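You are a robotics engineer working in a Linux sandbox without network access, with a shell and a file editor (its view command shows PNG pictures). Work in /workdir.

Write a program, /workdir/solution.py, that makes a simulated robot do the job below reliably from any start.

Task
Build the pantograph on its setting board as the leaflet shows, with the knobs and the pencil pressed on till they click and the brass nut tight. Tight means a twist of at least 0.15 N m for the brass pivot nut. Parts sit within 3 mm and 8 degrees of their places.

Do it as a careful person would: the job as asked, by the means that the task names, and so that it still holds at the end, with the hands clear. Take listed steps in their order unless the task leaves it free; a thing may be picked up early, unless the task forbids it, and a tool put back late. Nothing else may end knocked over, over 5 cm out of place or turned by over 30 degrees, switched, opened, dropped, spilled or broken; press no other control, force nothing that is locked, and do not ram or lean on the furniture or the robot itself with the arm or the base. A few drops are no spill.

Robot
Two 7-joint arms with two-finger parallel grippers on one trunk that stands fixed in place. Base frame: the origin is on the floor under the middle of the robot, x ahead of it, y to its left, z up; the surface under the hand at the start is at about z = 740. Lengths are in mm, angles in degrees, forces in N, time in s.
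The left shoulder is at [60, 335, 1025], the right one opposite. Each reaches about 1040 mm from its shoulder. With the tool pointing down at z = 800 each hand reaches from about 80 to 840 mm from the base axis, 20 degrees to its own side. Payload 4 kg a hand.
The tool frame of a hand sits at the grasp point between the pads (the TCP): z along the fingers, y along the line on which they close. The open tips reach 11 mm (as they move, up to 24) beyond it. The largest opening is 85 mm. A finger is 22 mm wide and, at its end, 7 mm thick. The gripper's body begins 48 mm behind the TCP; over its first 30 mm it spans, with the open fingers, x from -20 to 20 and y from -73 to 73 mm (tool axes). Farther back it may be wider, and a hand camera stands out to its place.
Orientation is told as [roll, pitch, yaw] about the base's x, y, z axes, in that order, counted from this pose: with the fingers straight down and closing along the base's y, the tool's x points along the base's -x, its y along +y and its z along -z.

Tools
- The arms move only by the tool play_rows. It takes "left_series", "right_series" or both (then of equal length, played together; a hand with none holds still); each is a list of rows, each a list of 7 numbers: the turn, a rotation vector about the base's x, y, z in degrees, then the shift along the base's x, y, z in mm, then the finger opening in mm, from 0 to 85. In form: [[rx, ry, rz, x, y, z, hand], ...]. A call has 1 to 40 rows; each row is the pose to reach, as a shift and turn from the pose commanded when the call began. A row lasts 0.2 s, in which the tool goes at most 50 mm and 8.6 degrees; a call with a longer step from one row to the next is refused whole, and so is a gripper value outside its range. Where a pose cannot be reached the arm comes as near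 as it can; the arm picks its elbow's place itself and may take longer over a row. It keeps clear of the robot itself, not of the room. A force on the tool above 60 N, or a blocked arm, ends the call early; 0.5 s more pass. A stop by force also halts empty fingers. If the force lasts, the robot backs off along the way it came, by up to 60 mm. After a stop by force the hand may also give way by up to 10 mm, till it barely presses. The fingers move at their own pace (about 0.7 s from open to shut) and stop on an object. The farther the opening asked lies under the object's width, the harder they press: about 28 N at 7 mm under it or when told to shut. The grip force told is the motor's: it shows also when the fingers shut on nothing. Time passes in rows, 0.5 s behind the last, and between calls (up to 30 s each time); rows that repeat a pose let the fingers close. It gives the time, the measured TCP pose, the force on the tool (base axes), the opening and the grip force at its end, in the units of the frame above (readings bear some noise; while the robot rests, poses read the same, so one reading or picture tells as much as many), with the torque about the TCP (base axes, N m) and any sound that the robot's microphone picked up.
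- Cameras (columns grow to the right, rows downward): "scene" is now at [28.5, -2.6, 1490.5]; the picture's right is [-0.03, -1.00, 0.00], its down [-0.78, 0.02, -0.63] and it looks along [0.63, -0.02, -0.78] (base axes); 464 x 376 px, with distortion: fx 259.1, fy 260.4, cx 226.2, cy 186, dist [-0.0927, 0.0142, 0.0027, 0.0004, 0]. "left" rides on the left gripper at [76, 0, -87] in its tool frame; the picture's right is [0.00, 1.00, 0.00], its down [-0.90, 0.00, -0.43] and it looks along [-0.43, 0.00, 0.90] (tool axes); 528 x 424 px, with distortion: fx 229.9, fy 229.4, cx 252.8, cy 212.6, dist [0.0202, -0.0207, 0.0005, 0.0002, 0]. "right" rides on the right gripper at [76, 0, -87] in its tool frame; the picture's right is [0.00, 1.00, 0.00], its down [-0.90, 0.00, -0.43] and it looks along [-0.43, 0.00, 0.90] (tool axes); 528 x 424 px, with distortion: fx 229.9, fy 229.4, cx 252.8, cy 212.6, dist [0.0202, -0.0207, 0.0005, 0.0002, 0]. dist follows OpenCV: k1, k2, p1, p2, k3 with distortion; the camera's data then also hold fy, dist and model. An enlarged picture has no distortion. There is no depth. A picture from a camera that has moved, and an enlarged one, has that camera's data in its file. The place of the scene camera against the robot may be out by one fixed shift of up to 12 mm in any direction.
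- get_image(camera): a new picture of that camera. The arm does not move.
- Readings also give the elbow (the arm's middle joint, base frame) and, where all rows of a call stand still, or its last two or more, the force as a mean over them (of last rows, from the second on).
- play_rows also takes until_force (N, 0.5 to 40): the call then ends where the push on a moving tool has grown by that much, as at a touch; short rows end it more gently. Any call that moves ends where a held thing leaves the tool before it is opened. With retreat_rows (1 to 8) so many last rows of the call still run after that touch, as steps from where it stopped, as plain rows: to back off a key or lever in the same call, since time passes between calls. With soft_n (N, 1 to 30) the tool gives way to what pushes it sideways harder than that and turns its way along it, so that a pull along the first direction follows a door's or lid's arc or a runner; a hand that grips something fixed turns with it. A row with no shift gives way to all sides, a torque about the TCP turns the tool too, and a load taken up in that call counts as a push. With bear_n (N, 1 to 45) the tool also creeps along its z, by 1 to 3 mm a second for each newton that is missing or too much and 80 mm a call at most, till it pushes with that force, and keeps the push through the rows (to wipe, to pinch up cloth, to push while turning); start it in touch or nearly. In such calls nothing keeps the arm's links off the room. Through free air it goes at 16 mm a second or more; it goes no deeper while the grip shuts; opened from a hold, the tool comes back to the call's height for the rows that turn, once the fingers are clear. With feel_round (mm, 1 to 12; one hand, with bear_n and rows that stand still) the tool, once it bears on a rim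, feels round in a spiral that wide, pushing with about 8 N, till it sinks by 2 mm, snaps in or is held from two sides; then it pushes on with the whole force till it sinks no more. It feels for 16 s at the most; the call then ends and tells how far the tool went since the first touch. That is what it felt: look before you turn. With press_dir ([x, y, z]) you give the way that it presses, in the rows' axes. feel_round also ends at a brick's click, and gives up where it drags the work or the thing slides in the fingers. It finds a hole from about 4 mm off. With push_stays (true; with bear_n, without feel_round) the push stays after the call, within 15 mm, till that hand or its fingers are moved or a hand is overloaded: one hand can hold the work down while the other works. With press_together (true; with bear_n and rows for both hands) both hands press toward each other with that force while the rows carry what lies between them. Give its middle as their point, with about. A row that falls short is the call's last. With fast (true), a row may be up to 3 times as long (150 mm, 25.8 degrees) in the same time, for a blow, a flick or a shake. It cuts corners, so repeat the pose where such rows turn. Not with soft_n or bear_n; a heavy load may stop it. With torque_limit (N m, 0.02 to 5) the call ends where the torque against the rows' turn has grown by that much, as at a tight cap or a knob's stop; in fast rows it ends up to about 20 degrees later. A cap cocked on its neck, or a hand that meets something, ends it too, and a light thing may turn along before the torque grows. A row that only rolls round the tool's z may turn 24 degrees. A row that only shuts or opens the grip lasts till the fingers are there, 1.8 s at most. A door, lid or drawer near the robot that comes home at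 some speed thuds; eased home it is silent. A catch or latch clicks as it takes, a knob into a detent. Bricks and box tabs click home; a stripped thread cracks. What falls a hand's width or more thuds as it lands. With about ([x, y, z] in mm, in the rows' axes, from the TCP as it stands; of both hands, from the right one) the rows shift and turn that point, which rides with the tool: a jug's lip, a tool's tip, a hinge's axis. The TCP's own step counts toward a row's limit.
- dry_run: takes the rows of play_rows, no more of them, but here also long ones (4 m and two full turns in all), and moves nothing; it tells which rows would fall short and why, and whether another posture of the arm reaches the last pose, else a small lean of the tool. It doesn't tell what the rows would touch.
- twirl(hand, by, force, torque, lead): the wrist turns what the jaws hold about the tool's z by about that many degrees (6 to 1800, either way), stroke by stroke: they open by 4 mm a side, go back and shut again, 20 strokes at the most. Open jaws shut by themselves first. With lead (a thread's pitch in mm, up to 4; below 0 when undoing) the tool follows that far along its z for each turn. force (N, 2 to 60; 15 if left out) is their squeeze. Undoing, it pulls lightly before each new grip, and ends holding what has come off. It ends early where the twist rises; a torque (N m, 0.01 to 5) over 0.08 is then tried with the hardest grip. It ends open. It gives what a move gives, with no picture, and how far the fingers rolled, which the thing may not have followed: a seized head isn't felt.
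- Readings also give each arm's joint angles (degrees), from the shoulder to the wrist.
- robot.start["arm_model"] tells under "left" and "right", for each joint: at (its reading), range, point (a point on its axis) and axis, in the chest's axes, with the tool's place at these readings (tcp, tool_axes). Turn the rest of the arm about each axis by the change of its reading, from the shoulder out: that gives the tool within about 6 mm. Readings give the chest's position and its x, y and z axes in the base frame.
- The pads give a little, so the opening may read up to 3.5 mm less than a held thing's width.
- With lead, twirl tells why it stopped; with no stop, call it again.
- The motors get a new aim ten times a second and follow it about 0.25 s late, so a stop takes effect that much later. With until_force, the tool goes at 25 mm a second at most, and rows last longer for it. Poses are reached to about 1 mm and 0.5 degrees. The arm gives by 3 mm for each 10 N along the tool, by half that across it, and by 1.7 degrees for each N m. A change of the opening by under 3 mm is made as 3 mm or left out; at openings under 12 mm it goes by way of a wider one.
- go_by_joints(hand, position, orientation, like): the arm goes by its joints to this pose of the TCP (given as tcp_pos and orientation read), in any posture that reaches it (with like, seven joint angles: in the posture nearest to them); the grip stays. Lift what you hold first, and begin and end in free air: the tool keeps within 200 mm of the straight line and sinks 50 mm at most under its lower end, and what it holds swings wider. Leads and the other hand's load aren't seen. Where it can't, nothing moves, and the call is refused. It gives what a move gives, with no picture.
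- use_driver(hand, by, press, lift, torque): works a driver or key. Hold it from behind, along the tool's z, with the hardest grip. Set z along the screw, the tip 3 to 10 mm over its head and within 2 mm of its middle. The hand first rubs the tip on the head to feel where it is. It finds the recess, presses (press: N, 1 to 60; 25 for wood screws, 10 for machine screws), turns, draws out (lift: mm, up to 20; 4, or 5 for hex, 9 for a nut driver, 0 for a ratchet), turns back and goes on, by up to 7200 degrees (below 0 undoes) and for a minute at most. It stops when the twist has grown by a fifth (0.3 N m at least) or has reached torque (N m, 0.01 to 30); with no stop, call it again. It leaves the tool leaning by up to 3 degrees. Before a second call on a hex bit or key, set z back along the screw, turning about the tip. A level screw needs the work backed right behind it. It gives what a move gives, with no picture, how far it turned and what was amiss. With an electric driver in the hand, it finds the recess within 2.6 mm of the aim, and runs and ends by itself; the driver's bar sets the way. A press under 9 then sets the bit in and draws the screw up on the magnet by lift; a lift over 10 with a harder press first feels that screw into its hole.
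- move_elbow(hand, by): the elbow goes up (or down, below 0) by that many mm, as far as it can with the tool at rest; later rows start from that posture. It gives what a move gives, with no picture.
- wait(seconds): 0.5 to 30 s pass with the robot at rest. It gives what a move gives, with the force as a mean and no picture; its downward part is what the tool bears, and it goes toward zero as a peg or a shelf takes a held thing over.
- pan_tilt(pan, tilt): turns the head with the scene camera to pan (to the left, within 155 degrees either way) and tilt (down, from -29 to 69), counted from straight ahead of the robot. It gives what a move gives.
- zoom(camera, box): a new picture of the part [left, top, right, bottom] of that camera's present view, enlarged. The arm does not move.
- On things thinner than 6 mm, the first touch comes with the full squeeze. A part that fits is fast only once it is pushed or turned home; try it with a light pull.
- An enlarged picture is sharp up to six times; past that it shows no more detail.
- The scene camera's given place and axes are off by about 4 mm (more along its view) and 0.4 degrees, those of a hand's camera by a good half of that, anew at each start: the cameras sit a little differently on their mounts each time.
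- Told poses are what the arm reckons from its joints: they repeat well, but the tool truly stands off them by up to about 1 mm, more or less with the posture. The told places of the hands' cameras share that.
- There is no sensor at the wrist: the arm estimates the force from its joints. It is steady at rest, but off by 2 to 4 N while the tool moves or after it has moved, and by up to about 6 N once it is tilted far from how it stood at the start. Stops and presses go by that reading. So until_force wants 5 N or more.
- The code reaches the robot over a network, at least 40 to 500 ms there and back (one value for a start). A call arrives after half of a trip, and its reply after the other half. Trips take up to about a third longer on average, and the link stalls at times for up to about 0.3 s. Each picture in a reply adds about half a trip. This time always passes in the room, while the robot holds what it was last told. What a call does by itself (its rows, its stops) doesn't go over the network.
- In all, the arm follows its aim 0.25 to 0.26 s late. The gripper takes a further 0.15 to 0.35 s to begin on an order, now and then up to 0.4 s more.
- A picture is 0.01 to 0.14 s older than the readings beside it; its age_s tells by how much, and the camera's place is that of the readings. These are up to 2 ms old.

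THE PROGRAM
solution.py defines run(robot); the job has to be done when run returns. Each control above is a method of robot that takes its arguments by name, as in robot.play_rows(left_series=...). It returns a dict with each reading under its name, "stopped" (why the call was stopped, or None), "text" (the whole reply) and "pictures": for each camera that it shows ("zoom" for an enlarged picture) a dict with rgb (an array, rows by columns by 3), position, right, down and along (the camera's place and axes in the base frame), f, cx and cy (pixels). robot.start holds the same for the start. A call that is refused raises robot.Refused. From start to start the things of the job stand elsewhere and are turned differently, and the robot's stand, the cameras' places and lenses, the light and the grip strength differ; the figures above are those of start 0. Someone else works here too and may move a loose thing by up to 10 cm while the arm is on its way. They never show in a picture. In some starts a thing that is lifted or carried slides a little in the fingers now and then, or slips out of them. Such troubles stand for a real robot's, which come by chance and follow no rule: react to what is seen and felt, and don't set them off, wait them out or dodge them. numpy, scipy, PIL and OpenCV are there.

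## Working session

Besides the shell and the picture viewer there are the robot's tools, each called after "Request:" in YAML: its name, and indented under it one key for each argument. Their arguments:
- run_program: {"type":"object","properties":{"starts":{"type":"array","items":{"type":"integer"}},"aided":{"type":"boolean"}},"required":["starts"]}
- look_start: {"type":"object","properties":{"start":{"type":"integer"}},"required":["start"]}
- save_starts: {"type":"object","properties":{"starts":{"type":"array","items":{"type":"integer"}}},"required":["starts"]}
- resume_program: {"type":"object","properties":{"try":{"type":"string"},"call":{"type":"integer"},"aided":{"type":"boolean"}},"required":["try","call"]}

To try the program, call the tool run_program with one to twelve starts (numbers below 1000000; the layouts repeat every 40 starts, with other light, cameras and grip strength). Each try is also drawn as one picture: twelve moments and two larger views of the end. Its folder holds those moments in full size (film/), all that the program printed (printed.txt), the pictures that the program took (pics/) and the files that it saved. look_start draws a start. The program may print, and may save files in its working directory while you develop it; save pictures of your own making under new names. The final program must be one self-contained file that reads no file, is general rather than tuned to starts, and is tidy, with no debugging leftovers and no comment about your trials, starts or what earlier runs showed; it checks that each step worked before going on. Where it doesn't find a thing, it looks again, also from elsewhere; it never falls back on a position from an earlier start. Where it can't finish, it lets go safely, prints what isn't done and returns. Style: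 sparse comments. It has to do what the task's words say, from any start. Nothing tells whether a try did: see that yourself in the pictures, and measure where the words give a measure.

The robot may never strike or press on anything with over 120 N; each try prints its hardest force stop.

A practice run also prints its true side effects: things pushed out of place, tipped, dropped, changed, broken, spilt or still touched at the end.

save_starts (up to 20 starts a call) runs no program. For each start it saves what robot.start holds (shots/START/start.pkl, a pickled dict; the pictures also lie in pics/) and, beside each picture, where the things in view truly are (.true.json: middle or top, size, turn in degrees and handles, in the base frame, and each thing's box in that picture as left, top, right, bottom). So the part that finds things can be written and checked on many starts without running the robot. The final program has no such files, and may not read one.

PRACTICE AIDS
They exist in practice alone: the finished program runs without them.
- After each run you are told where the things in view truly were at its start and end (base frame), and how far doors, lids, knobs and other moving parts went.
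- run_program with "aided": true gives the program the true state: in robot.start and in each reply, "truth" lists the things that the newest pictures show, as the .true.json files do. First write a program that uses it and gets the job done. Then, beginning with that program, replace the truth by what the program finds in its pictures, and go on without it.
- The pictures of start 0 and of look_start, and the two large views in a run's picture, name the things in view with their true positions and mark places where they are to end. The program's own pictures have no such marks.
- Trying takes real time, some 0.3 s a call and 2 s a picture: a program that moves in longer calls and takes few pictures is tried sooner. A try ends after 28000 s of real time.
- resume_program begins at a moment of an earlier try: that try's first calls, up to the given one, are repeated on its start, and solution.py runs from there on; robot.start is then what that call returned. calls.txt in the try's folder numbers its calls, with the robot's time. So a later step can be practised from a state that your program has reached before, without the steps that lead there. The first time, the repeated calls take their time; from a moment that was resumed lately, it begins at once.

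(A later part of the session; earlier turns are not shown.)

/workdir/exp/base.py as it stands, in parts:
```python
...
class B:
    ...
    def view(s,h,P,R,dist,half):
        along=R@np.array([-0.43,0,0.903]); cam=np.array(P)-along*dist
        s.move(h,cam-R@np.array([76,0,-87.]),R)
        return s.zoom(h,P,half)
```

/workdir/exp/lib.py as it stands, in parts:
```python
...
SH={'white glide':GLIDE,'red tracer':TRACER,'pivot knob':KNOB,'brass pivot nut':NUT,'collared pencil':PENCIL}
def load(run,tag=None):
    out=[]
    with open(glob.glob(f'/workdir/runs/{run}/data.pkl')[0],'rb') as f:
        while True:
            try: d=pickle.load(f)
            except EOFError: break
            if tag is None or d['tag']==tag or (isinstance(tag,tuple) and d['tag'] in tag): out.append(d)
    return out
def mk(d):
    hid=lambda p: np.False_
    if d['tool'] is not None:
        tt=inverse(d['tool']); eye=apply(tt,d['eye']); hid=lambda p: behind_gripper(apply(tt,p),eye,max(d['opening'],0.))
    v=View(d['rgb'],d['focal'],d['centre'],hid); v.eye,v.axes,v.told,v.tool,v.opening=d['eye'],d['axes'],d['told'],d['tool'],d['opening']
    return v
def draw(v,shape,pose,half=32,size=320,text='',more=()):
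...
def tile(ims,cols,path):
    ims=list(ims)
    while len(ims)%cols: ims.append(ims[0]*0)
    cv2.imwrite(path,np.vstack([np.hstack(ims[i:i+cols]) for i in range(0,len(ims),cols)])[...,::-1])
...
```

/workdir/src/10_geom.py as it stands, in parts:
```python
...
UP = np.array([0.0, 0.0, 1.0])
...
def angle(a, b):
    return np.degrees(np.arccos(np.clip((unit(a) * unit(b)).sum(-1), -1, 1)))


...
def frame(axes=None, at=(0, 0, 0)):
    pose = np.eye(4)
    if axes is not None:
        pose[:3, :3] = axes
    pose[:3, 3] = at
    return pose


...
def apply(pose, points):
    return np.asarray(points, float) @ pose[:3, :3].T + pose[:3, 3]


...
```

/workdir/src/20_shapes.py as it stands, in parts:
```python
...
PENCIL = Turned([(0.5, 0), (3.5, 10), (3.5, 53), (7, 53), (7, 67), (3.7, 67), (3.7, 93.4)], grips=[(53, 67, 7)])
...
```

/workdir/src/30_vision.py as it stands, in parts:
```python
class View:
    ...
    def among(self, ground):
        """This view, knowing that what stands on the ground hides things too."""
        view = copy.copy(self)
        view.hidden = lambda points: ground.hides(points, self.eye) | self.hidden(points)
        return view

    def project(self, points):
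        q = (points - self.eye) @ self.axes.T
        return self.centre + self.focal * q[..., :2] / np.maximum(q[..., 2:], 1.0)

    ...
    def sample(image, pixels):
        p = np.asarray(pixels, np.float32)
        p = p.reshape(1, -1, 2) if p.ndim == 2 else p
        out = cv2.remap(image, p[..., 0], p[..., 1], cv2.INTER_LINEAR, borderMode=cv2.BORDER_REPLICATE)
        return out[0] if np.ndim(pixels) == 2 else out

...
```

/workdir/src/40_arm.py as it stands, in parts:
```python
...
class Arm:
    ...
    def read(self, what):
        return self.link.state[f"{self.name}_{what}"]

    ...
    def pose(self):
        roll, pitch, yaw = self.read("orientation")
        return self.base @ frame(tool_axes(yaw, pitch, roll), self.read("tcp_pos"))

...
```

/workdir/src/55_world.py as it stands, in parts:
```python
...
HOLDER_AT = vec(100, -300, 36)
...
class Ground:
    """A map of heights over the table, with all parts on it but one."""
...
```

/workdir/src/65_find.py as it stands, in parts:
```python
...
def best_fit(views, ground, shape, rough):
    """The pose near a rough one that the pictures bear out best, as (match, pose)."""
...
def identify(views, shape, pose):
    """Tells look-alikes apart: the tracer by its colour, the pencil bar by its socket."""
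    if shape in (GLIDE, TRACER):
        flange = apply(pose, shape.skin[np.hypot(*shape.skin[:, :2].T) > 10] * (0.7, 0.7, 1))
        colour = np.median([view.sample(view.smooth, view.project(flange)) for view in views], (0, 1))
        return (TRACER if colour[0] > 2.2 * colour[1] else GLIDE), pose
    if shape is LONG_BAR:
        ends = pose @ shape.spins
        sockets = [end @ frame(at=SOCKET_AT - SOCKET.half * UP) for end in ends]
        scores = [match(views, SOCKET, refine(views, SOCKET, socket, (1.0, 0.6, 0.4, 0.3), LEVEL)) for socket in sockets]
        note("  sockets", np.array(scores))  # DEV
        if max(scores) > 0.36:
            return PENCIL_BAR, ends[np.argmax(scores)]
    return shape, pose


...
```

```bash
cd /workdir && cat src/40_arm.py src/50_board.py
```

```text
class Trouble(Exception):
    """A step did not go as planned."""


TOOL_DOWN = np.diag([-1.0, 1.0, -1.0])
CAMERA_AT = vec(76, 0, -87)
WRIST_AT = vec(0, 0, -310)


def tool_axes(yaw, pitch=0.0, roll=0.0):
    return Rotation.from_euler("xyz", [roll, pitch, yaw], degrees=True).as_matrix() @ TOOL_DOWN


def tool_angles(pose):
    return Rotation.from_matrix(pose[:3, :3] @ TOOL_DOWN).as_euler("xyz", degrees=True)


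def tip_of(opening):
    """How far the fingertips stand beyond the TCP."""
    return np.sqrt(57.15 ** 2 - (opening / 2 - 4.9) ** 2) - 32.6


def finger_boxes(opening):
    """Low and high corners of the boxes that make up the fingers, in the tool frame."""
    gap, tip = opening / 2, tip_of(opening)
    finger = [((-11, gap, tip - 38), (11, gap + 7.5, tip)),
              ((-8, gap, tip - 44), (8, gap + 12, tip - 10)),
              ((-8, gap, tip - 44), (8, gap + 17, tip - 22)),
              ((-15, gap, tip - 66), (15, gap + 30, tip - 38))]
    return np.array(finger + [((a[0], -b[1], a[2]), (b[0], -a[1], b[2])) for a, b in finger], float)


HAND_BOXES = np.array([((-20, -73, -110), (20, 73, -48)),
                       ((-42, -42, -340), (42, 42, -78)),
                       ((56, -20, -122), (100, 20, -74)),
                       ((0, -48, -185), (82, 48, -135))], float)


def behind_gripper(points, eye, opening):
    """Which points of the tool frame the gripper hides from the eye."""
    boxes = np.vstack([finger_boxes(opening), HAND_BOXES[:1]]) + np.array([[-0.6], [0.6]])
    sight = (points - eye)[..., None, None, :]
    reach = (boxes - eye) / np.where(np.abs(sight) < 1e-9, 1e-9, sight)
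    enter, leave = reach.min(-2).max(-1), reach.max(-2).min(-1)
    return ((enter < leave) & (enter < 1) & (leave > 0)).any(-1)


def around(centre, radius):
    return centre + radius * np.vstack([np.eye(3), -np.eye(3)])


class Link:
    """The connection to the robot, with its newest readings."""

    def __init__(self, robot):
        self.robot = robot
        self.state, self.clicks = dict(robot.start), 0
        _LOG["link"] = self  # DEV

    def call(self, name, **arguments):
        _t = __import__("time").time()  # DEV
        try:
            reply = getattr(self.robot, name)(**arguments)
        except self.robot.Refused as why:
            raise Trouble(f"{name} was refused: {why}")
        self.state.update(reply)
        self.clicks += any(sound in str(reply.get("heard")) for sound in ("snap", "click"))
        _LOG["n"] = _LOG.get("n", 0) + 1  # DEV
        _LOG.setdefault("real", {}).setdefault(name, []).append(__import__("time").time() - _t)  # DEV
        _extra = {k: v for k, v in reply.items() if k not in _LOG.setdefault("keys", set(self.robot.start)) and not any(w in k for w in ("joints allow", "taken", "times; it", "mean force", "stopped in row"))}  # DEV
        if _extra or reply.get("stopped"): note("  >", name, (reply.get("stopped") or "").split("; the commanded")[0].replace("the force on the tool changed by as much as was asked", "touch"), _extra or "")  # DEV
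        return reply


class Camera:
    """One of the robot's cameras, with the correction of its mount and the place of the base in the world."""

    def __init__(self, link, name):
        self.link, self.name = link, name
        self.lens = link.robot.start["pictures"][name]
        self.size = vec(*self.lens["rgb"].shape[1::-1])
        self.error, self.base = np.zeros(6), np.eye(4)

    @staticmethod
    def told(picture):
        return frame(np.array([picture["right"], picture["down"], picture["along"]]).T, picture["position"])

    def correction(self):
        return frame(cv2.Rodrigues(np.radians(self.error[3:]))[0], self.error[:3])

    def place(self, view):
        view.place(self.base @ view.told @ self.correction())

    def shoot(self, pose, points, hidden=lambda points: np.False_):
        """An enlarged picture of the points, as far as they are in view from this pose of the camera."""
        q = apply(inverse(pose), points)
        flat = np.clip(q[:, :2] / np.maximum(q[:, 2:], 1), -1.3, 1.3)
        r2 = (flat ** 2).sum(1, keepdims=True)
        k1, k2 = self.lens.get("dist", (0, 0))[:2]
        pixels = vec(self.lens["cx"], self.lens["cy"]) + self.lens["f"] * flat * (1 + k1 * r2 + k2 * r2 ** 2)
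        low, high = np.clip(pixels.min(0), 0, self.size), np.clip(pixels.max(0), 0, self.size)
        half = self.size * np.clip(((high - low) / self.size).max(), 1 / 6, 1) / 2
        middle = np.clip((low + high) / 2, half, self.size - half)
        box = np.r_[middle - half, middle + half].round(2).tolist()
        picture = self.link.call("zoom", camera=self.name, box=box)["pictures"]["zoom"]
        view = View(picture["rgb"], picture["f"], vec(picture["cx"], picture["cy"]), hidden)
        view.told = self.told(picture)
        self.place(view)
        return view


class Arm:
    """One arm. All poses are in the world frame, which is the setting board's once that is found."""

    def __init__(self, link, name):
        self.link, self.name = link, name
        self.side = 1 if name == "left" else -1
        start = link.robot.start
        model = start["arm_model"][name]
        chest = frame(np.array(start["chest axes"]).T, start["chest position"])
        self.zero = np.array(model["at"], float)
        self.limits = np.array(model["range"], float).T
        self.pivots = apply(chest, model["point"])
        self.spindles = unit(np.array(model["axis"]) @ chest[:3, :3].T)
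        self.zero_tool = chest @ frame(np.array(model["tool_axes"]).T, model["tcp"])
        self.camera, self.offset = Camera(link, name), np.zeros(3)
        self.mount = frame((inverse(self.pose) @ Camera.told(self.camera.lens))[:3, :3], CAMERA_AT)
        self.opening = float(np.clip(self.width, 0, 85))
        self.aim = None

    def read(self, what):
        return self.link.state[f"{self.name}_{what}"]

    @property
    def base(self):
        return self.camera.base @ frame(at=self.offset)

    @property
    def pose(self):
        roll, pitch, yaw = self.read("orientation")
        return self.base @ frame(tool_axes(yaw, pitch, roll), self.read("tcp_pos"))

    @property
    def joints(self):
        return np.array(self.read("joint angles"), float)

    @property
    def width(self):
        return float(self.read("gripper_width"))

    @property
    def force(self):
        return self.base[:3, :3] @ np.array(self.read("ft_force"), float)

    @property
    def shoulder(self):
        return apply(self.base, self.pivots[1])

    def easy_yaw(self, point):
        """The yaw at which the wrist is mid-range; the camera is then on the far side."""
        return heading(point - self.shoulder) + 172 * self.side

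    def strain(self, poses):
        """A rough price for holding the tool at each pose; infinite out of reach."""
        wrist = poses[..., :3, :3] @ WRIST_AT + poses[..., :3, 3] - self.shoulder
        stretch, outward = np.linalg.norm(wrist, axis=-1), unit(wrist)
        sag = np.arccos(np.clip((stretch ** 2 + 314 ** 2 - 421 ** 2) / (2 * 314 * stretch), -1, 1))[..., None]
        forearm = outward * np.cos(sag) - unit(UP - outward[..., 2:] * outward) * np.sin(sag)
        bend = angle(forearm, poses[..., :3, 2])
        twist = np.abs(wrap(heading(-poses[..., :3, 0]) - self.easy_yaw(poses[..., :3, 3])))
        price = (excess(stretch, 660) / 20 + excess(30, bend) / 8 + excess(bend, 95) / 5
                 + (twist / 90) ** 2 + excess(twist, 135) / 5)
        return np.where((stretch > 275) & (stretch < 722), price, np.inf)

    def forward(self, joints):
        """The tool's pose in the base frame and the Jacobian at these joint angles."""
        axes, shift, pivots, spindles = np.eye(3), np.zeros(3), np.empty((7, 3)), np.empty((7, 3))
        for i, change in enumerate(np.radians(joints - self.zero)):
            pivots[i], spindles[i] = axes @ self.pivots[i] + shift, axes @ self.spindles[i]
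            step = cv2.Rodrigues(spindles[i] * change)[0]
            axes, shift = step @ axes, step @ (shift - pivots[i]) + pivots[i]
        pose = frame(axes, shift) @ self.zero_tool
        return pose, np.vstack([cross(spindles, pose[:3, 3] - pivots).T, 300 * spindles.T])

    def between(self, start, goal, speed=45.0, spin=8.0):
        """Poses from start to goal, turning the way round that the wrist allows."""
        ends = []
        for pose in (start, goal):
            angles, easy = tool_angles(pose), self.easy_yaw(pose[:3, 3])
            ends.append(np.r_[pose[:3, 3], angles[:2], easy + wrap(angles[2] - easy)])
        change = ends[1] - ends[0]
        swing = np.hypot(np.linalg.norm(change[3:]), np.sqrt(abs(change[3] * change[5])))
        count = int(np.ceil(max(np.linalg.norm(change[:3]) / speed, swing / spin, 1)))
        steps = ends[0] + np.arange(1, count + 1)[:, None] / count * change
        axes = Rotation.from_euler("xyz", steps[:, 3:], degrees=True).as_matrix() @ TOOL_DOWN
        return [frame(a, s[:3]) for a, s in zip(axes, steps)]

    def predict(self, goals, joints=None):
        """The joint angles after following the goals by least joint motion, or None if that fails."""
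        joints = self.joints if joints is None else joints
        low = np.minimum(self.limits[0] + vec(5, 5, 5, 14, 5, 5, 5), joints - 1)
        high = np.maximum(self.limits[1] - 5, joints + 1)
        pose, jacobian = self.forward(joints)
        to_base = inverse(self.base)
        for goal in goals:
            for aim in self.between(self.base @ pose, goal):
                aim = to_base @ aim
                for _ in range(6):
                    spin = cv2.Rodrigues(aim[:3, :3] @ pose[:3, :3].T)[0][:, 0]
                    miss = np.concatenate([aim[:3, 3] - pose[:3, 3], 300 * spin])
                    if np.linalg.norm(miss) < 2:
                        break
                    step = jacobian.T @ np.linalg.solve(jacobian @ jacobian.T + 100 * np.eye(6), miss)
                    joints = joints + np.degrees(step)
                    pose, jacobian = self.forward(joints)
                else:
                    return None
                if (joints < low).any() or (joints > high).any():
                    return None
        return joints

    def play(self, poses, opening=None, **options):
        if opening is not None:
            self.opening = float(np.clip(opening, 0, 85))
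        here, axes = self.pose, self.base[:3, :3]
        # Rows count from the commanded pose. Making up half of a small miss converges without hunting.
        if self.aim is not None:
            here = (here + self.aim) / 2 if np.abs(self.aim - here).max() < 1.8 else self.aim
        rows = [[*(turn_of(p[:3, :3] @ here[:3, :3].T) @ axes).tolist(),
                 *((p[:3, 3] - here[:3, 3]) @ axes).tolist(), self.opening] for p in poses]
        reply = self.link.call("play_rows", **{f"{self.name}_series": rows}, **options)
        self.aim = None if reply["stopped"] or "out of reach" in reply["text"] else poses[-1]
        return reply

    def stay(self, rows=1, **options):
        if options:
            self.aim = None
        return self.link.call("play_rows", **{f"{self.name}_series": [[0] * 6 + [self.opening]] * rows}, **options)

    def move(self, *goals, opening=None, speed=45.0, spin=8.0):
        """Moves through the goals with a short halt at each."""
        poses = []
        for start, goal in zip((self.pose,) + goals, goals):
            upright = np.linalg.norm((goal - start)[:2, 3]) < 10
            poses += self.between(start, goal, min(speed, 28) if upright else speed, spin) + [goal]
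        while poses:
            far = [np.linalg.norm(turn_of(p[:3, :3] @ self.pose[:3, :3].T)) > 160 for p in poses[:40]]
            count = max(far.index(True), 1) if any(far) else 40
            stopped = self.play(poses[:count], opening)["stopped"]
            if stopped:
                raise Trouble(f"the {self.name} arm was stopped: {stopped}")
            miss, poses = inverse(poses[:count][-1]) @ self.pose, poses[count:]
            if np.linalg.norm(miss[:3, 3]) > 6 or np.linalg.norm(turn_of(miss[:3, :3])) > 3:
                self.aim = None
                raise Trouble(f"the {self.name} arm fell short")

    def feel(self, goal, force, speed=5.0, **options):
        """Moves slowly toward the goal until something pushes back with that force."""
        speed = max(speed, np.linalg.norm((goal - self.pose)[:3, 3]) / 39)
        return self.play(self.between(self.pose, goal, speed), until_force=force, **options)

    def bear(self, force, **options):
        down = (-UP @ self.base[:3, :3]).tolist()
        return self.stay(8, bear_n=force, press_dir=down, **options)

    def twirl(self, degrees):
        reply = self.link.call("twirl", hand=self.name, by=degrees, force=20, torque=0.25, lead=1.0)
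        self.aim, self.opening = None, self.width
        note("  twirled", self.pose[:3, 3], self.width)  # DEV
        return reply

    def back_off(self, height):
        """Lifts the tool as far as it goes, whatever was commanded before."""
        self.aim = None
        self.play(self.between(self.pose, shifted(self.pose, height * UP), 20))
        self.aim = None

    def fingers(self, opening):
        self.opening = float(np.clip(opening, 0, 85))
        self.stay()

    def rest_joints(self, outward):
        """An elbow-up posture with the hand high and pointing down, swung outward by that angle."""
        return vec(-outward - 12, 18, -12, 92, 4, 70, 0)

    def drifted(self):
        """Whether the elbow has wandered far from its place above the line from shoulder to wrist."""
        line = unit(apply(self.pose, WRIST_AT) - self.shoulder)
        elbow = apply(self.base, self.read("elbow")) - self.shoulder
        return angle(elbow - (elbow @ line) * line, UP - line[2] * line) > 45 or abs(self.joints[4]) > 110

    def take_posture(self, joints):
        pose, self.aim = self.forward(joints)[0], None
        self.link.call("go_by_joints", hand=self.name, position=pose[:3, 3].tolist(),
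                       orientation=tool_angles(pose).tolist(), like=joints.tolist())

    def offset_in(self, view):
        """How far the tool's place as the camera tells it lies from the arm's own reading."""
        return (view.told @ inverse(self.mount))[:3, 3] - self.read("tcp_pos")

    def shoot(self, points):
        mount, to_tool = self.mount @ self.camera.correction(), inverse(self.pose)
        opening = max(self.width, 0.0)
        view = self.camera.shoot(self.pose @ mount, points,
                                 lambda p: behind_gripper(apply(to_tool, p), mount[:3, 3], opening))
        view.tool, view.opening = self.pose, self.width  # DEV
        return view


# The kit, in the frame of the setting board: origin at the middle of its top, x away from the robot.
BOARD_TOP = 772.0
TRAY, TABLE = -20.0, -32.0
TRACER_AT, LEFT_AT, APEX_AT = vec(-70, 0, 0), vec(14.85, 70, 0), vec(99.7, 0, 0)
RIGHT_AT, PENCIL_AT, PIVOT_AT = vec(14.85, -70, 0), vec(-70, -140, 0), vec(-70, 140, 0)
HOLES = np.array([TRACER_AT, LEFT_AT, APEX_AT, RIGHT_AT, PENCIL_AT])
HOLE_RADIUS, PIN_TOP = 6.3, 35.2


def top_down(view, xs, ys, z):
    """The picture laid out on a level plane, rows along x, and where it holds."""
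    grid = np.stack([*np.meshgrid(xs, ys, indexing="ij"), np.full((len(xs), len(ys)), z)], -1)
    pixels = view.project(grid)
    return view.sample(view.rgb, pixels).astype(np.float32), ((pixels > 0) & (pixels < view.size - 1)).all(-1)


def find_board(view, middle, extent, yaws):
    """How clearly the setting board's five dark holes show, and its pose by them."""
    xs, ys = (np.arange(-extent - 160, extent + 161) + m for m in middle[:2])
    image, valid = top_down(view, xs, ys, middle[2])
    grey = cv2.GaussianBlur(np.log(image.mean(2) + 10), (0, 0), 1.8)
    rim = np.min([np.roll(grey, np.round(c[:2] * 11.5).astype(int), (0, 1)) for c in circle(12)], 0)
    spots = np.clip(rim - grey, 0, 0.6) * cv2.erode(valid.astype(np.uint8), np.ones((25, 25)))
    spots = cv2.GaussianBlur(spots, (0, 0), 1.5)
    count = 2 * extent + 1
    best = (0.0, None)
    for yaw in yaws:
        corners = np.round(HOLES @ turn(UP, yaw).T).astype(int) + 160
        score = np.mean([spots[i:i + count, j:j + count] for i, j, _ in corners], 0) / 0.6
        i, j = np.unravel_index(score.argmax(), score.shape)
        if score[i, j] > best[0]:
            best = (score[i, j], level_pose(xs[160 + i], ys[160 + j], middle[2], yaw))
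    return best


def hole_pixel(view, centre, radius=HOLE_RADIUS, widths=(2.0, 1.2, 0.7, 0.4, 0.4)):
    """Where a level hole's middle shows, found from its rim, or None."""
    centre = np.array(centre, float)
    for width in widths:
        points, tangents = ring(centre, radius, radius / 7)
        if view.shows(points).mean() < 0.9:
            return None
        pixels, normals = view.normals(points, tangents)
        offset, weight = view.nearest_edges(pixels, normals, max(width * view.scale(centre), 0.9))
        design = np.column_stack([normals, np.ones(len(points))]) * np.sqrt(weight)[:, None]
        step = np.linalg.solve(design.T @ design + 0.1 * np.eye(3), design.T @ (offset * np.sqrt(weight)))
        centre = view.on_level(view.project(centre) + step[:2], centre[2])
    return view.project(centre) if weight.mean() > 0.4 else None


def calibrate(camera, views, spread, board_spread):
    """Corrects a camera's mount, and the place of the base in the board's frame, by the holes in the views."""
    seen = []
    for view in views:
        score, rough = find_board(view, np.zeros(3), 26, np.arange(-2, 2.1))
        for hole in HOLES if score > 0.3 else ():
            pixel = hole_pixel(view, apply(rough, hole))
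            if pixel is not None:
                seen.append((view, hole, pixel))
    if len(seen) < 2.5 * len(views):
        raise Trouble("the holes of the setting board do not show")
    base = camera.base
    slack = np.r_[[spread] * 3, [spread / 8] * 3, board_spread]

    def misses(values):
        camera.error, camera.base = values[:6], level_pose(*values[6:]) @ base
        for view in views:
            camera.place(view)
        off = [(view.project(hole) - pixel) / view.scale(hole) / 0.3 for view, hole, pixel in seen]
        return np.r_[np.ravel(off), values / slack]

    fit = least_squares(misses, np.zeros(10), loss="soft_l1")
    misses(fit.x)
    note("cal", camera.name, len(seen), fit.x, inverse(camera.base)[:3, 3], np.sqrt(np.mean(fit.fun[:-10] ** 2)) * 0.3)  # DEV
```

```bash
cd /workdir && cat src/55_world.py src/60_cell.py src/70_plan.py
```

```text
def fixed_boxes():
    """The tray with its furniture, as (x0, x1, y0, y1, top)."""
    boxes = [(-180, 130, -420, 420, TRAY), (-120, 120, -175, 175, 0),
             (-135, 85, 360, 390, -2), (89, 111, -311, -289, 36)]
    for side in (-1, 1):
        boxes += [(x - 4, x + 4, side * y - 19, side * y + 19, -8)
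                  for x, y in ((-110, 225), (60, 225), (-60, 290), (10, 290))]
        boxes += [(x - 14, x + 14, side * 170 - 14, side * 170 + 14, -10) for x in (-115, 115)]
    return np.array(boxes + [(x - 3, x + 3, -388, -382, -15) for x in np.linspace(-135, 95, 5)], float)


FIXED = fixed_boxes()
WELLS = [(x, 375, 6.5, -18) for x in (-115, -55, 5, 65)] + [(100, -300, 4, -19)]
WELLS += [(x, y, HOLE_RADIUS, -16) for x, y, _ in HOLES]
HOLDER_AT = vec(100, -300, 36)
LOOSE_TOP = TRAY + 2 * GLIDE.half
REST_AT = PENCIL_AT + 0.305 * (RIGHT_AT - PENCIL_AT)
ON_BOARD = [apply(level_pose(*REST_AT, heading(RIGHT_AT - PENCIL_AT)), box_points((-8, -9, 0), (8, 9, 20), 2)),
            POST.skin + PIVOT_AT + POST.half * UP]
SKIN_OF_HAND = np.vstack([box_points(low, high, 11) for low, high in HAND_BOXES])


class Part:
    """A part of the kit whose pose is known."""

    def __init__(self, shape, pose):
        self.shape, self.pose = shape, pose
        self.step, self.fast, self.moves = None, False, 0

    @property
    def at(self):
        return self.pose[:3, 3]

    @property
    def tilt(self):
        return angle(self.pose[:3, 2], UP)


class Ground:
    """A map of heights over the table, with all parts on it but one."""

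    CORNER, CELLS = vec(-420, -800), (900, 1600)

    def __init__(self, parts, without=None):
        self.heights = np.full(self.CELLS, TABLE, np.float32)
        for x0, x1, y0, y1, top in FIXED:
            (i0, j0), (i1, j1) = self.cells(np.array([[x0, y0], [x1, y1]])).T
            np.maximum(self.heights[i0:i1, j0:j1], top, out=self.heights[i0:i1, j0:j1])
        for x, y, radius, bottom in WELLS:
            cv2.circle(self.heights, self.cells(vec(x, y))[::-1].tolist(), int(radius), bottom, -1)
        # The leaflet leans back from somewhere behind the tray.
        (i0, j0), (_, j1) = self.cells(np.array([[134, -260], [134, 260]])).T
        self.heights[i0:, j0:j1] = np.minimum(TABLE + 15 + 1.7 * np.arange(self.CELLS[0] - i0), 245)[:, None]
        for points in ON_BOARD:
            self.add(points)
        for part in sorted((part for part in parts if part is not without), key=lambda part: part.at[2]):
            self.add(apply(part.pose, part.shape.skin))
            if part.shape is PENCIL_BAR and part.step:
                cv2.circle(self.heights, self.cells(PENCIL_AT)[::-1].tolist(), 3, -16, -1)
        self.grown = {}

    def cells(self, points):
        index = np.round(points[..., :2] - self.CORNER).astype(int)
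        return np.moveaxis(np.clip(index, 0, np.array(self.CELLS) - 1), -1, 0)

    def add(self, points):
        for step in ((0, 0, 0), (0.6, 0.6, 0), (-0.6, 0.6, 0), (0.6, -0.6, 0), (-0.6, -0.6, 0)):
            np.maximum.at(self.heights, tuple(self.cells(points + step)), points[:, 2].astype(np.float32))

    def over(self, points, margin=0):
        """How high the points are over the highest thing within the margin, or the lowest if that is negative."""
        if margin not in self.grown:
            form = cv2.MORPH_ELLIPSE if margin < 6 else cv2.MORPH_RECT
            disc = cv2.getStructuringElement(form, (2 * abs(margin) + 1,) * 2)
            self.grown[margin] = (cv2.dilate if margin > 0 else cv2.erode)(self.heights, disc)
        return points[..., 2] - self.grown[margin][tuple(self.cells(points))]

    def hides(self, points, eye):
        along = points[..., None, :] + unit(eye - points)[..., None, :] * SIGHT_STEPS[5:, None]
        return (self.over(along, -1) < -1.5).any(-1)

    def bears(self, shape, pose):
        """Whether a part could rest there, neither afloat nor sunk into anything."""
        skin = apply(pose, shape.skin)
        return self.over(skin, 4).min() < 5 and np.percentile(self.over(skin, -4), 2) > -4.5

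    def squeeze(self, tool, openings):
        """A price for how little room the gripper has at a pose; infinite where it would touch."""
        if self.over(apply(tool, SKIN_OF_HAND), 10).min() < 6:
            return np.inf
        fingers = apply(tool, np.vstack([skin_of_fingers(round(w)) for w in openings]))
        return min(price + clearance_price(self.over(fingers, margin).min())
                   for margin, price in ((5, 0.0), (3, 1.0), (2, 3.0), (1, 7.0)))

    def open_spots(self):
        """Level places on the tray and the board, as (point, distance to the nearest edge)."""
        level = cv2.morphologyEx(self.heights, cv2.MORPH_GRADIENT, np.ones((3, 3))) < 0.5
        room = cv2.distanceTransform(level.astype(np.uint8), cv2.DIST_L2, 3)
        grid = np.stack(np.meshgrid(np.arange(-170, 121, 10.0), np.arange(-410, 411, 10.0)), -1).reshape(-1, 2)
        index = tuple(self.cells(grid))
        return [(vec(*xy, z), float(r)) for xy, z, r in zip(grid, self.heights[index], room[index])
                if r > 19 and (abs(z) < 0.1 or abs(z - TRAY) < 0.1)]


def clearance_price(height):
    return np.where(height > 1.2, 0.8 * excess(3.5, height), np.inf)


@functools.lru_cache(maxsize=None)
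def skin_of_fingers(opening):
    boxes = finger_boxes(opening)
    points = np.vstack([box_points(low, high, 3 if high[2] > tip_of(opening) - 1 else 6) for low, high in boxes])
    return points[points[:, 2] > -50]


def route(arm, ground, start, goal, opening, load=np.empty((0, 3))):
    """Waypoints up, across and down, as low as is safe. The load is given as points in the tool frame."""
    hand = np.vstack([skin_of_fingers(round(opening))[::3], SKIN_OF_HAND[::2]])
    droop = np.r_[np.zeros(len(hand)), 4 + 0.1 * np.linalg.norm(load, axis=1)][:, None] * UP
    points = np.vstack([hand, load])

    def free(first, last):
        swept = np.array([apply(pose, points) - droop for pose in [first] + arm.between(first, last, 15, 5)])
        return swept[..., 2].min() > LOOSE_TOP + 6 and ground.over(swept, 12).min() > 8

    if np.linalg.norm((goal - start)[:2, 3]) < 4 and np.abs(goal - start)[:3, :3].max() < 0.03:
        return [goal]
    for height in min(start[2, 3], goal[2, 3]) + np.r_[0:90:10, 90:300:25]:
        first, last = (shifted(pose, excess(height, pose[2, 3]) * UP) for pose in (start, goal))
        if free(first, last):
            return [p for p, end in ((first, start), (last, goal)) if p[2, 3] > end[2, 3] + 1] + [goal]
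    raise Trouble("there is no free way")


def eye_pose(arm, target, distance, sideways, lean, ahead, twist=0):
    """A tool pose with the camera at that distance from the target, so many degrees to its side and beyond it."""
    bearing = turn(UP, heading(target - arm.shoulder))
    axes = turn(bearing[:, 1], -lean) @ tool_axes(arm.easy_yaw(target) + twist)
    eye = target + distance * bearing @ unit(vec(np.tan(np.radians(ahead)), np.tan(np.radians(sideways)), 1))
    return frame(axes, eye - axes @ CAMERA_AT)


class Cell:
    """The robot and what it knows of the table. One arm works at a time while the other is parked."""

    PARKED = 45

    def __init__(self, robot):
        self.link = Link(robot)
        self.arms = [Arm(self.link, name) for name in ("left", "right")]
        self.scene = Camera(self.link, "scene")
        self.parts, self.hints = [], []
        self.head = self.working = self.held = self.grip = None

    @property
    def holding(self):
        return self.held is not None and self.working.width > 2.5

    def forget(self, part):
        """Gives up the part's pose, keeping it as a hint where to look first."""
        if part in self.parts:
            self.parts.remove(part)
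            self.hints.append((part.shape, part.pose))

    def lacks(self, shape):
        return sum(part.shape is shape for part in self.parts) < KIT[shape]

    def ground(self, without=None):
        return Ground(self.parts, without or self.held)

    def way(self, arm, goal):
        load = [apply(self.grip, self.held.shape.skin[::5])] if self.held else []
        return route(arm, self.ground(), arm.pose, goal, max(arm.opening, arm.width), *load)

    def rest(self, arm, outward=0):
        """Takes the hand up and away, and the arm back to its elbow-up posture."""
        joints = arm.rest_joints(outward)
        pose = arm.base @ arm.forward(joints)[0]
        inward = unit((arm.shoulder - arm.pose[:3, 3]) * (1, 1, 0))
        rise = max(170 - arm.pose[2, 3], 0) * UP
        for goal in (pose, shifted(arm.pose, rise + 90 * inward), shifted(arm.pose, rise)):
            try:
                way = self.way(arm, goal)
                if arm.predict(way) is not None:
                    arm.move(*way)
                    break
            except Trouble as why:
                note("rest:", why)  # DEV
                continue
        if np.abs(arm.joints - joints).max() > 20:
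            arm.take_posture(joints)

    def park(self):
        if self.working:
            self.rest(self.working, self.PARKED)
        self.working = None

    def use(self, arm):
        if self.working is not arm:
            self.park()
            self.working = arm

    def go(self, arm, goal, opening=None, then=()):
        """Moves to the goal clear of everything, in a posture from which the later poses can be reached too."""
        self.use(arm)
        way = self.way(arm, goal)
        if arm.predict(way + list(then)) is None or arm.drifted() and self.held is None:
            note("reset", arm.joints)  # DEV
            self.rest(arm)
            way = self.way(arm, goal)
            if arm.predict(way) is None:
                raise Trouble(f"the {arm.name} arm does not reach there")
        if opening is not None and len(way) > 1 and arm.pose[2, 3] < way[0][2, 3]:
            arm.move(way.pop(0))
        arm.move(*way, opening=opening)

    def scene_view(self, points):
        return self.scene.shoot(self.scene.base @ self.head, points)

    def locate_board(self):
        for arm in self.arms:
            arm.take_posture(arm.rest_joints(self.PARKED))
        for tilt in (52, 46, 58):
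            self.link.call("pan_tilt", pan=0, tilt=tilt)
            self.head = Camera.told(self.link.call("get_image", camera="scene")["pictures"]["scene"])
            view = self.scene_view(np.array([(x, y, BOARD_TOP) for x in (400, 880) for y in (-360, 360)]))
            score, board = find_board(view, vec(640, 0, BOARD_TOP), 220, np.arange(-25, 25.1))
            if score > 0.55:
                for camera in [self.scene] + [arm.camera for arm in self.arms]:
                    camera.base = inverse(board)
                return
        raise Trouble("the setting board does not show")

    def calibrate(self):
        self.locate_board()
        holes = np.vstack([around(hole, 30) for hole in HOLES])
        overview = self.scene_view(holes)
        for arm in self.arms[::-1]:
            views, offsets = [], []
            for sideways, lean, ahead, twist in ((20, 20, 0, 0), (-20, 20, -5, 0), (0, 20, -10, -75),
                                                 (0, 45, -25, 0), (0, 20, -10, 75)):
                pose = eye_pose(arm, vec(5, -30, 0), 280, sideways * arm.side, lean, ahead, twist * arm.side)
                try:
                    self.go(arm, pose, opening=85)
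                    views.append(arm.shoot(holes))
                    offsets.append(arm.offset_in(views[-1]))
                except Trouble as why:
                    note("cal view:", why)  # DEV
                    continue
            calibrate(arm.camera, views, 2.5, [20, 20, 1.5, 2])
            arm.offset, arm.aim = np.mean(offsets, 0), None
            note("  offset", arm.offset, np.std(offsets, 0), "board", inverse(arm.base)[:3, 3])  # DEV
            keep("cal", views)  # DEV
        self.scene.base = self.arms[0].camera.base
        calibrate(self.scene, [overview], 8, [0.1, 0.1, 0.1, 0.02])

    def views_of(self, at, radius):
        """Two pictures of a place by the hand that gets there best, from either side."""
        ground, choices = self.ground(), []
        for arm in self.arms:
            pair = []
            for side in (-1, 1):
                options = []
                for sideways, lean in itertools.product((24, 13, 35), (0, 10, 20, 30, 40)):
                    pose = eye_pose(arm, at, 240 + radius / 2, side * sideways, lean, 12 - lean)
                    price = arm.strain(pose) + lean / 20 + abs(sideways - 24) / 8
                    options.append((price + 3 * ground.squeeze(pose, [85]), pose))
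                pair.append(min(options, key=lambda option: option[0]))
            price = pair[0][0] + pair[1][0] - 2.0 * (arm is self.working) - arm.side * at[1] / 100
            choices.append((price, arm, [pose for _, pose in pair]))
        price, arm, poses = min(choices, key=lambda choice: choice[0])
        if not np.isfinite(price):
            raise Trouble("no hand gets a view of that place")
        views = []
        for pose in sorted(poses, key=lambda p: np.linalg.norm((p - arm.pose)[:3, 3])):
            self.go(arm, pose, opening=85)
            views.append(arm.shoot(around(at, radius)))
        return views


Plan = collections.namedtuple("Plan", "price arm pick place target width opening")
SIDE = vec(0, 1, 0)
HOVER = 45.0


def slanted(slant):
    """Tool axes in a part's frame for both sides of the camera: closing along y, leaning from -z toward x."""
    axes = turn(SIDE, -slant) @ TOOL_DOWN
    return axes, axes @ turn(UP, 180)


@functools.lru_cache(maxsize=None)
def holds_of(shape):
    """All ways to hold a shape: tool poses in its frame, with their widths, slants and prices."""
    holds = []
    for (contact, radius, price), slant, offset in itertools.product(shape.grips, shape.slants, shape.offsets):
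        tip, wider = tip_of(2 * radius), shape.skin[np.abs(shape.skin[:, 1]) > radius + 0.3]
        for axes, depth in itertools.product(slanted(slant), np.arange(-3, 11, 1.5)):
            tool = frame(axes, contact.mean(0) + axes @ (offset, 0, depth - tip))
            pads, others = apply(inverse(tool), contact), apply(inverse(tool), wider)
            covered = np.clip(np.minimum(11 - np.abs(pads[:, 0]), tip - pads[:, 2]) / 4, 0, 1).sum()
            if covered > 7 and not np.any((np.abs(others[:, 0]) < 13) & (others[:, 2] < tip + 2)):
                hidden = behind_gripper(visible_edges(shape, inverse(tool), CAMERA_AT)[0], CAMERA_AT, 2 * radius)
                flaws = 45 / min(covered, 24) + abs(offset) / 5 + 8 * hidden.mean() ** 2
                holds.append((tool, 2.0 * radius, slant, price + flaws))
    return [np.array(column) for column in zip(*holds)]


def tool_prices(arm, ground, tools, widths):
    """The price of the arm's posture at each tool pose, and the least that the fingertips' room adds to it."""
    tilt = angle(tools[..., :3, 2], -UP)
    across = excess(arm.side * (arm.shoulder[1] - tools[..., 1, 3]), 480) / 60
    posture = np.where(tilt < 63, arm.strain(tools) + (tilt / 30) ** 2 + across, np.inf)
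    corners = np.array([[(x, y * (w / 2 + 3), tip_of(w), 1) for x in (-11, 11) for y in (-1, 1)] for w in widths])
    heights = ground.over(corners @ np.swapaxes(tools, -1, -2)[..., :3], 1)
    return posture, clearance_price(heights.min(-1))


def roomiest(ground, tools, posture, least, width):
    """The few cheapest of the tool poses, as (price, index, opening)."""
    found = []
    for i in np.argsort(posture + least)[:14]:
        if np.isfinite(posture[i] + least[i]) and len(found) < 4:
            price, opening = min((ground.squeeze(tools[i], (width, width + gap)) + extra, width + gap)
                                 for gap, extra in ((13, 0), (7, 1)))
            if np.isfinite(price):
                found.append((posture[i] + price, i, opening))
    return found


def carry_poses(arm, ground, part, pick, place, width):
    """The waypoints of a pick and place, from above the part on."""
    load = apply(inverse(pick) @ part.pose, part.shape.skin[::5])
    return [pick] + route(arm, ground, pick, place, width, load)


def reachable(arm, ground, part, pick, place, width):
    try:
        way = [shifted(pick, (HOVER + 15) * UP)] + carry_poses(arm, ground, part, pick, place, width)
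    except Trouble:
        return False
    return arm.predict(way, arm.rest_joints(0)) is not None


def best_plan(arms, ground, part, targets, extras, slant_limit=180, doubt=0):
    """The cheapest way to take the part to one of the target poses, or None. Doubt varies the choice of hold."""
    tools, widths, slants, prices = holds_of(part.shape)
    prices = prices + np.random.default_rng(doubt).uniform(0, min(doubt, 3), len(prices))
    allowed = np.abs(slants) <= slant_limit
    tools, widths, slants, prices = tools[allowed], widths[allowed], slants[allowed], prices[allowed]
    picks, places = (part.pose @ part.shape.spins)[:, None] @ tools, targets[:, None] @ tools
    queue = []
    for arm in arms:
        at_pick, at_place = tool_prices(arm, ground, picks, widths), tool_prices(arm, ground, places, widths)
        at_place = at_place[0] + extras[:, None], at_place[1]
        bounds = prices + sum(at_pick).min(0) + sum(at_place).min(0)
        queue += [(bounds[h], arm, h, at_pick, at_place) for h in np.flatnonzero(np.isfinite(bounds))]
    best, failed = None, set()
    for bound, arm, h, at_pick, at_place in sorted(queue, key=lambda entry: entry[0])[:400]:
        if best and bound > best.price - 0.2:
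            break
        starts = roomiest(ground, picks[:, h], *(a[:, h] for a in at_pick), widths[h])
        ends = roomiest(ground, places[:, h], *(a[:, h] for a in at_place), widths[h]) if starts else []
        for (first, i, opening), (last, j, release) in sorted(itertools.product(starts, ends),
                                                             key=lambda pair: pair[0][0] + pair[1][0]):
            price, key = prices[h] + first + last, (arm.name, tools[h, :3, 0].round(2).tobytes(), i, j)
            if key in failed or best and price >= best.price or len(failed) > 150:
                continue
            if reachable(arm, ground, part, picks[i, h], places[j, h], widths[h]):
                best = Plan(price, arm, picks[i, h], places[j, h], targets[j], widths[h], (opening, release))
            else:
                failed.add(key)
    return best


def best_stance(arms, ground, tools, extras, width):
    """The cheapest of these tool poses for one of the arms, as (arm, index, opening)."""
    options = []
    for arm in arms:
        posture, least = (prices[:, 0] for prices in tool_prices(arm, ground, tools[:, None], [width]))
        options += [(price, arm, i, opening) for price, i, opening in roomiest(ground, tools, posture + extras, least, width)]
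    for _, arm, i, opening in sorted(options, key=lambda option: option[0]):
        if arm.predict([shifted(tools[i], HOVER * UP), tools[i]], arm.rest_joints(0)) is not None:
            return arm, i, opening
    raise Trouble("there is no room for the hand")


def resting_places(fitter, ground, part):
    """Poses to set a part down in, with prices that tell how well the fitting arm can take it on from there."""
    shape, spots = part.shape, []
    for at, room in ground.open_spots():
        if room > shape.reach + 5 or isinstance(shape, Bar) and room > 30:
            ease = fitter.strain(frame(tool_axes(fitter.easy_yaw(at)), at + 35 * UP))
            spots.append((min(ease, 9) + np.linalg.norm(at - part.at) / 250 + excess(45, room) / 8, at))
    chosen = []
    for price, at in sorted(spots, key=lambda spot: spot[0]):
        if len(chosen) < 5 and all(np.linalg.norm(at - other) > 80 for _, other in chosen):
            chosen.append((price, at))
    squat = shape.half < shape.reach * 0.7
    stances = [(0, 0), (15, 0.5), (28, 1.2), (90, 6), (104, 7)] if squat else [(0, 9 * (part.tilt > 45)), (90, 3)]
    poses, prices = [], []
    for (price, at), (tilt, extra), spin in itertools.product(chosen, stances, TURNS):
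        pose = spin @ frame(turn(SIDE, tilt))
        pose[:3, 3] = at - apply(pose, shape.skin)[:, 2].min() * UP
        if tilt >= 90:
            extra += min(9, fitter.strain(pose @ frame(slanted(45)[1]))) + 6 * part.moves * (part.tilt < 135)
        if angle(pose[:3, 2], part.pose[:3, 2]) > 35 or np.linalg.norm(pose[:3, 3] - part.at) > 40:
            poses += [pose, shifted(pose, 3 * UP)]
            prices += [price + extra, price + extra + 1.2]
    return np.array(poses), np.array(prices)


TURNS = [level_pose(0, 0, 0, yaw) for yaw in range(0, 360, 30)]
```

```bash
cd /workdir && cat exp/e0.py exp/lib.py exp/show.py tools/lg.sh; ls runs
```

```text
# re-run best_fit on saved examine views
exec(open('/workdir/exp/lib.py').read())
np.set_printoptions(precision=1,suppress=True,linewidth=200)
for d in load(sys.argv[1],'examine')[:int(sys.argv[2])]:
    V=[mk(v) for v in d['views']]; sh=SH[d['shape']]; t0=time.time()
    g=Ground([Part(SH[n],p) for n,p in d.get('parts',[])]); m=LONG_BAR if sh is PENCIL_BAR else sh
    s,p=best_fit(V,g,m,d['rough']); s2,p=identify(V,m,p)
    wrong=[round(best_fit(V,g,o,frame(at=d['rough'][:3,3]))[0],2) for o in (GLIDE,KNOB,NUT) if o is not sh] if len(sys.argv)>3 else ''
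    print(NAMES[s2],round(d['score'],2),'->',round(s,2),(p-d['pose'])[:3,3],round(angle(p[:3,2],UP)),wrong,round(time.time()-t0,1))
import sys,pickle,time,glob
exec(''.join(open(f).read() for f in sorted(glob.glob('/workdir/src/[0-8]*.py'))))
def note(*a): print(*a)
SH={'white glide':GLIDE,'red tracer':TRACER,'pivot knob':KNOB,'brass pivot nut':NUT,'collared pencil':PENCIL}
def load(run,tag=None):
    out=[]
    with open(glob.glob(f'/workdir/runs/{run}/data.pkl')[0],'rb') as f:
        while True:
            try: d=pickle.load(f)
            except EOFError: break
            if tag is None or d['tag']==tag or (isinstance(tag,tuple) and d['tag'] in tag): out.append(d)
    return out
def mk(d):
    hid=lambda p: np.False_
    if d['tool'] is not None:
        tt=inverse(d['tool']); eye=apply(tt,d['eye']); hid=lambda p: behind_gripper(apply(tt,p),eye,max(d['opening'],0.))
    v=View(d['rgb'],d['focal'],d['centre'],hid); v.eye,v.axes,v.told,v.tool,v.opening=d['eye'],d['axes'],d['told'],d['tool'],d['opening']
    return v
def draw(v,shape,pose,half=32,size=320,text='',more=()):
    im=np.clip(255*(v.rgb/255.)**0.6,0,255).astype(np.uint8)
    c=v.project(pose[:3,3]); k=size/(2*half*v.scale(pose[:3,3]))
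    im=cv2.warpAffine(im,np.float32([[k,0,size/2-k*c[0]],[0,k,size/2-k*c[1]]]),(size,size),flags=cv2.INTER_CUBIC)
    for (s,p),col in zip([(shape,pose)]+list(more),[(0,255,255),(0,255,0),(255,0,255)]*3):
        if s is None: continue
        P,T=seen_edges(v,s,p)
        for u in (v.project(P)-c)*k+size/2: cv2.circle(im,(int(round(u[0])),int(round(u[1]))),1,col,-1)
    cv2.putText(im,text,(3,12),0,0.42,(255,255,0),1)
    return im
def tile(ims,cols,path):
    ims=list(ims)
    while len(ims)%cols: ims.append(ims[0]*0)
    cv2.imwrite(path,np.vstack([np.hstack(ims[i:i+cols]) for i in range(0,len(ims),cols)])[...,::-1])
SH.update({n:s for s,n in NAMES.items()})
# show.py run tags [indices] : overlays of kept pictures
exec(open('/workdir/exp/lib.py').read())
ims=[]
D=load(sys.argv[1],tuple(sys.argv[2].split(',')))
if len(sys.argv)>3: D=[d for d in D if any(abs(d['time']-float(t))<0.3 for t in sys.argv[3].split(','))]
for d in D:
    for x in d['views']:
        v=mk(x); sh=SH[d['shape']]
        ims.append(draw(v,sh,d['pose'],min(sh.reach*1.25+10,110),int(__import__('os').environ.get('S',330)),f"{d['time']:.0f} {d['tag']} {d.get('score',0):.2f}"))
tile(ims,min(len(ims),int(__import__('os').environ.get('C',5))),'/workdir/view/a.png')
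#!/bin/bash
# lg.sh run from to : compact log
awk -v a=${2:-0} -v b=${3:-99999} '$1>=a && $1<=b' /workdir/runs/$1/log.txt | sed -E 's/np.float64//g; s/ +/ /g; s/\[ /[/g; s/ \]/]/g; s/\. / /g; s/\.\]/]/g' | cut -c1-${W:-230}
002_start0
004_start2
005_start1
005_start11
005_start19
005_start7
006_start3
006_start4
007_start3
007_start4
008_start0
009_start0
010_start0
011_start0
011_start1
011_start2
012_start0
012_start1
012_start2
013_start0
014_start0
015_start0
016_start0
```

```bash
cd /workdir && cat > exp/e1.py <<'E'
exec(open('/workdir/exp/lib.py').read())
np.set_printoptions(precision=2,suppress=True,linewidth=200)
for run in sys.argv[1:]:
  for d in load(run,'examine'):
    V=[mk(v) for v in d['views']]; shape=SH[d['shape']]; pose=d['pose']
    if isinstance(shape,Bar): continue
    sel = shape.skin[np.hypot(*shape.skin[:, :2].T) > shape.radius-1] * (0.7, 0.7, 1)
    flange = apply(pose, sel)
    colour = np.median([view.sample(view.smooth, view.project(flange)) for view in V], (0, 1))
    print(run,d['shape'],pose[:3,3],colour,round(d['score'],2))
E
python3 exp/e1.py 012_start0 012_start1 012_start2
```

```text
012_start0 white glide [-156.88  431.79   -7.98] [150.24 123.2   85.86] 0.7
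012_start0 red tracer [-113.06  431.65   -8.18] [121.84  42.98  27.57] 0.72
012_start0 white glide [ 59.35 418.55   4.31] [137.1  111.5   76.58] 0.69
012_start0 white glide [128.27 370.3    4.24] [137.02 113.7   77.77] 0.65
012_start0 brass pivot nut [-150.28 -109.03  -13.2 ] [125.55 102.74  24.02] 0.71
012_start0 pivot knob [-124.85 -294.47  -13.48] [42.05 38.14 37.48] 0.77
012_start0 collared pencil [  99.32 -300.93   29.5 ] [71.57 40.39  3.84] 0.45
012_start0 pivot knob [-193.04 -313.43  -25.76] [30.08 25.44 24.12] 0.81
012_start0 pivot knob [ 142.2  -397.08  -25.08] [22.66 16.18 14.39] 0.88
012_start0 pivot knob [-108.2  -399.52  -13.11] [37.05 32.36 31.12] 0.85
012_start0 pivot knob [-203.34 -284.76  -25.18] [30.83 25.41 24.31] 0.74
012_start1 white glide [186.93 381.79 -21.01] [162.7 142.7 125.3] 0.61
012_start1 white glide [ 64.88 374.9    9.72] [187.31 163.8  137.54] 0.7
012_start1 red tracer [-125.24  279.57    4.67] [166.69  81.62  61.59] 0.69
012_start1 white glide [-157.39  114.62    4.69] [179.02 151.51 126.71] 0.74
012_start1 collared pencil [ 100.48 -303.72   45.79] [137.46  84.28  24.2 ] 0.32
012_start1 pivot knob [-137.15 -340.95  -13.29] [85.22 69.63 66.49] 0.72
012_start1 brass pivot nut [ 140.59 -356.45  -22.78] [130.48  73.15   9.51] 0.62
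012_start1 pivot knob [ 121.03 -404.35  -12.82] [58.64 41.48 37.62] 0.77
012_start1 pivot knob [   3.07 -413.32  -13.16] [79.76 62.51 58.79] 0.78
012_start1 pivot knob [  82.13 -416.19  -13.12] [64.83 47.65 43.89] 0.6
012_start1 white glide [-50.75  79.85  11.27] [146.73 125.91 105.96] 0.69
012_start1 brass pivot nut [-69.24 -72.46   7.  ] [252.67 190.59  54.09] 0.69
012_start1 brass pivot nut [-88.85  68.2   36.59] [193.87 136.04  33.29] 0.7
012_start1 brass pivot nut [-89.28  68.99  36.51] [202.68 143.26  35.67] 0.75
012_start1 brass pivot nut [-90.97  69.31  36.78] [207.63 148.05  36.56] 0.76
012_start1 brass pivot nut [-92.06  70.42  36.66] [157.48 110.71  27.49] 0.74
012_start2 white glide [ 29.41 474.89 -20.63] [125.18 102.99  64.23] 0.66
012_start2 white glide [138.39 430.4   -6.67] [134.67 114.48  73.59] 0.64
012_start2 white glide [ 93.34 411.49   5.19] [144.23 122.06  79.5 ] 0.73
012_start2 red tracer [-158.57  129.78    4.49] [151.16  63.94  46.07] 0.55
012_start2 pivot knob [-168.65 -101.73  -12.91] [44.32 29.98 23.34] 0.83
012_start2 pivot knob [-154.41 -279.84  -12.3 ] [55.76 41.26 34.67] 0.83
012_start2 collared pencil [ 100.27 -300.13   29.95] [98.79 50.38  4.63] 0.39
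012_start2 pivot knob [  92.22 -356.55  -12.93] [43.8  29.82 23.66] 0.83
012_start2 brass pivot nut [-169.63 -435.54  -18.17] [95.43 47.14  4.18] 0.71
012_start2 pivot knob [ -60.63 -466.8   -24.52] [46.22 32.11 26.73] 0.81
012_start2 white glide [-140.02  319.39   -9.03] [144.71 124.06  94.46] 0.63
012_start2 pivot knob [  92.33 -356.52  -11.7 ] [45.81 31.32 25.02] 0.8
012_start2 pivot knob [ -96.65 -344.64  -10.02] [23.51 11.76  8.56] 0.64
012_start2 pivot knob [-104.38 -343.04  -11.71] [55.03 42.79 36.97] 0.81
012_start2 brass pivot nut [-81.58 -63.73   7.77] [188.06 137.8   30.19] 0.73
```

```bash
cd /workdir && sed -i 's/colour\[0\] > 2.2 \* colour\[1\]/colour[0] > 1.6 * colour[1]/' src/65_find.py && cat > exp/e2.py <<'E'
exec(open('/workdir/exp/lib.py').read())
np.set_printoptions(precision=2,suppress=True,linewidth=200)
ims=[]
for run in sys.argv[1:]:
  for d in load(run,'examine'):
    if 'pencil' not in d['shape'] or 'bar' in d['shape']: continue
    V=[mk(v) for v in d['views']]; g=Ground([])
    s,p=best_fit(V,g,PENCIL,frame(at=HOLDER_AT + (PENCIL.half - 53) * UP))
    print(run,s,p[:3,3],angle(p[:3,2],UP))
    for v in V: ims.append(draw(v.among(g),PENCIL,p,40,420,f'{s:.2f}')); 
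    ims.append(draw(V[0],None,p,40,420))
tile(ims,3,'/workdir/view/a.png')
E
python3 exp/e2.py 012_start0 012_start1 012_start2
```

```text
012_start0 0.6590217754011796 [  99.36 -300.77   29.4 ] 0.0
012_start1 0.4369308817949465 [ 101.25 -299.72   29.54] 0.0
012_start2 0.5558267204123833 [ 100.35 -300.34   30.  ] 0.0
```

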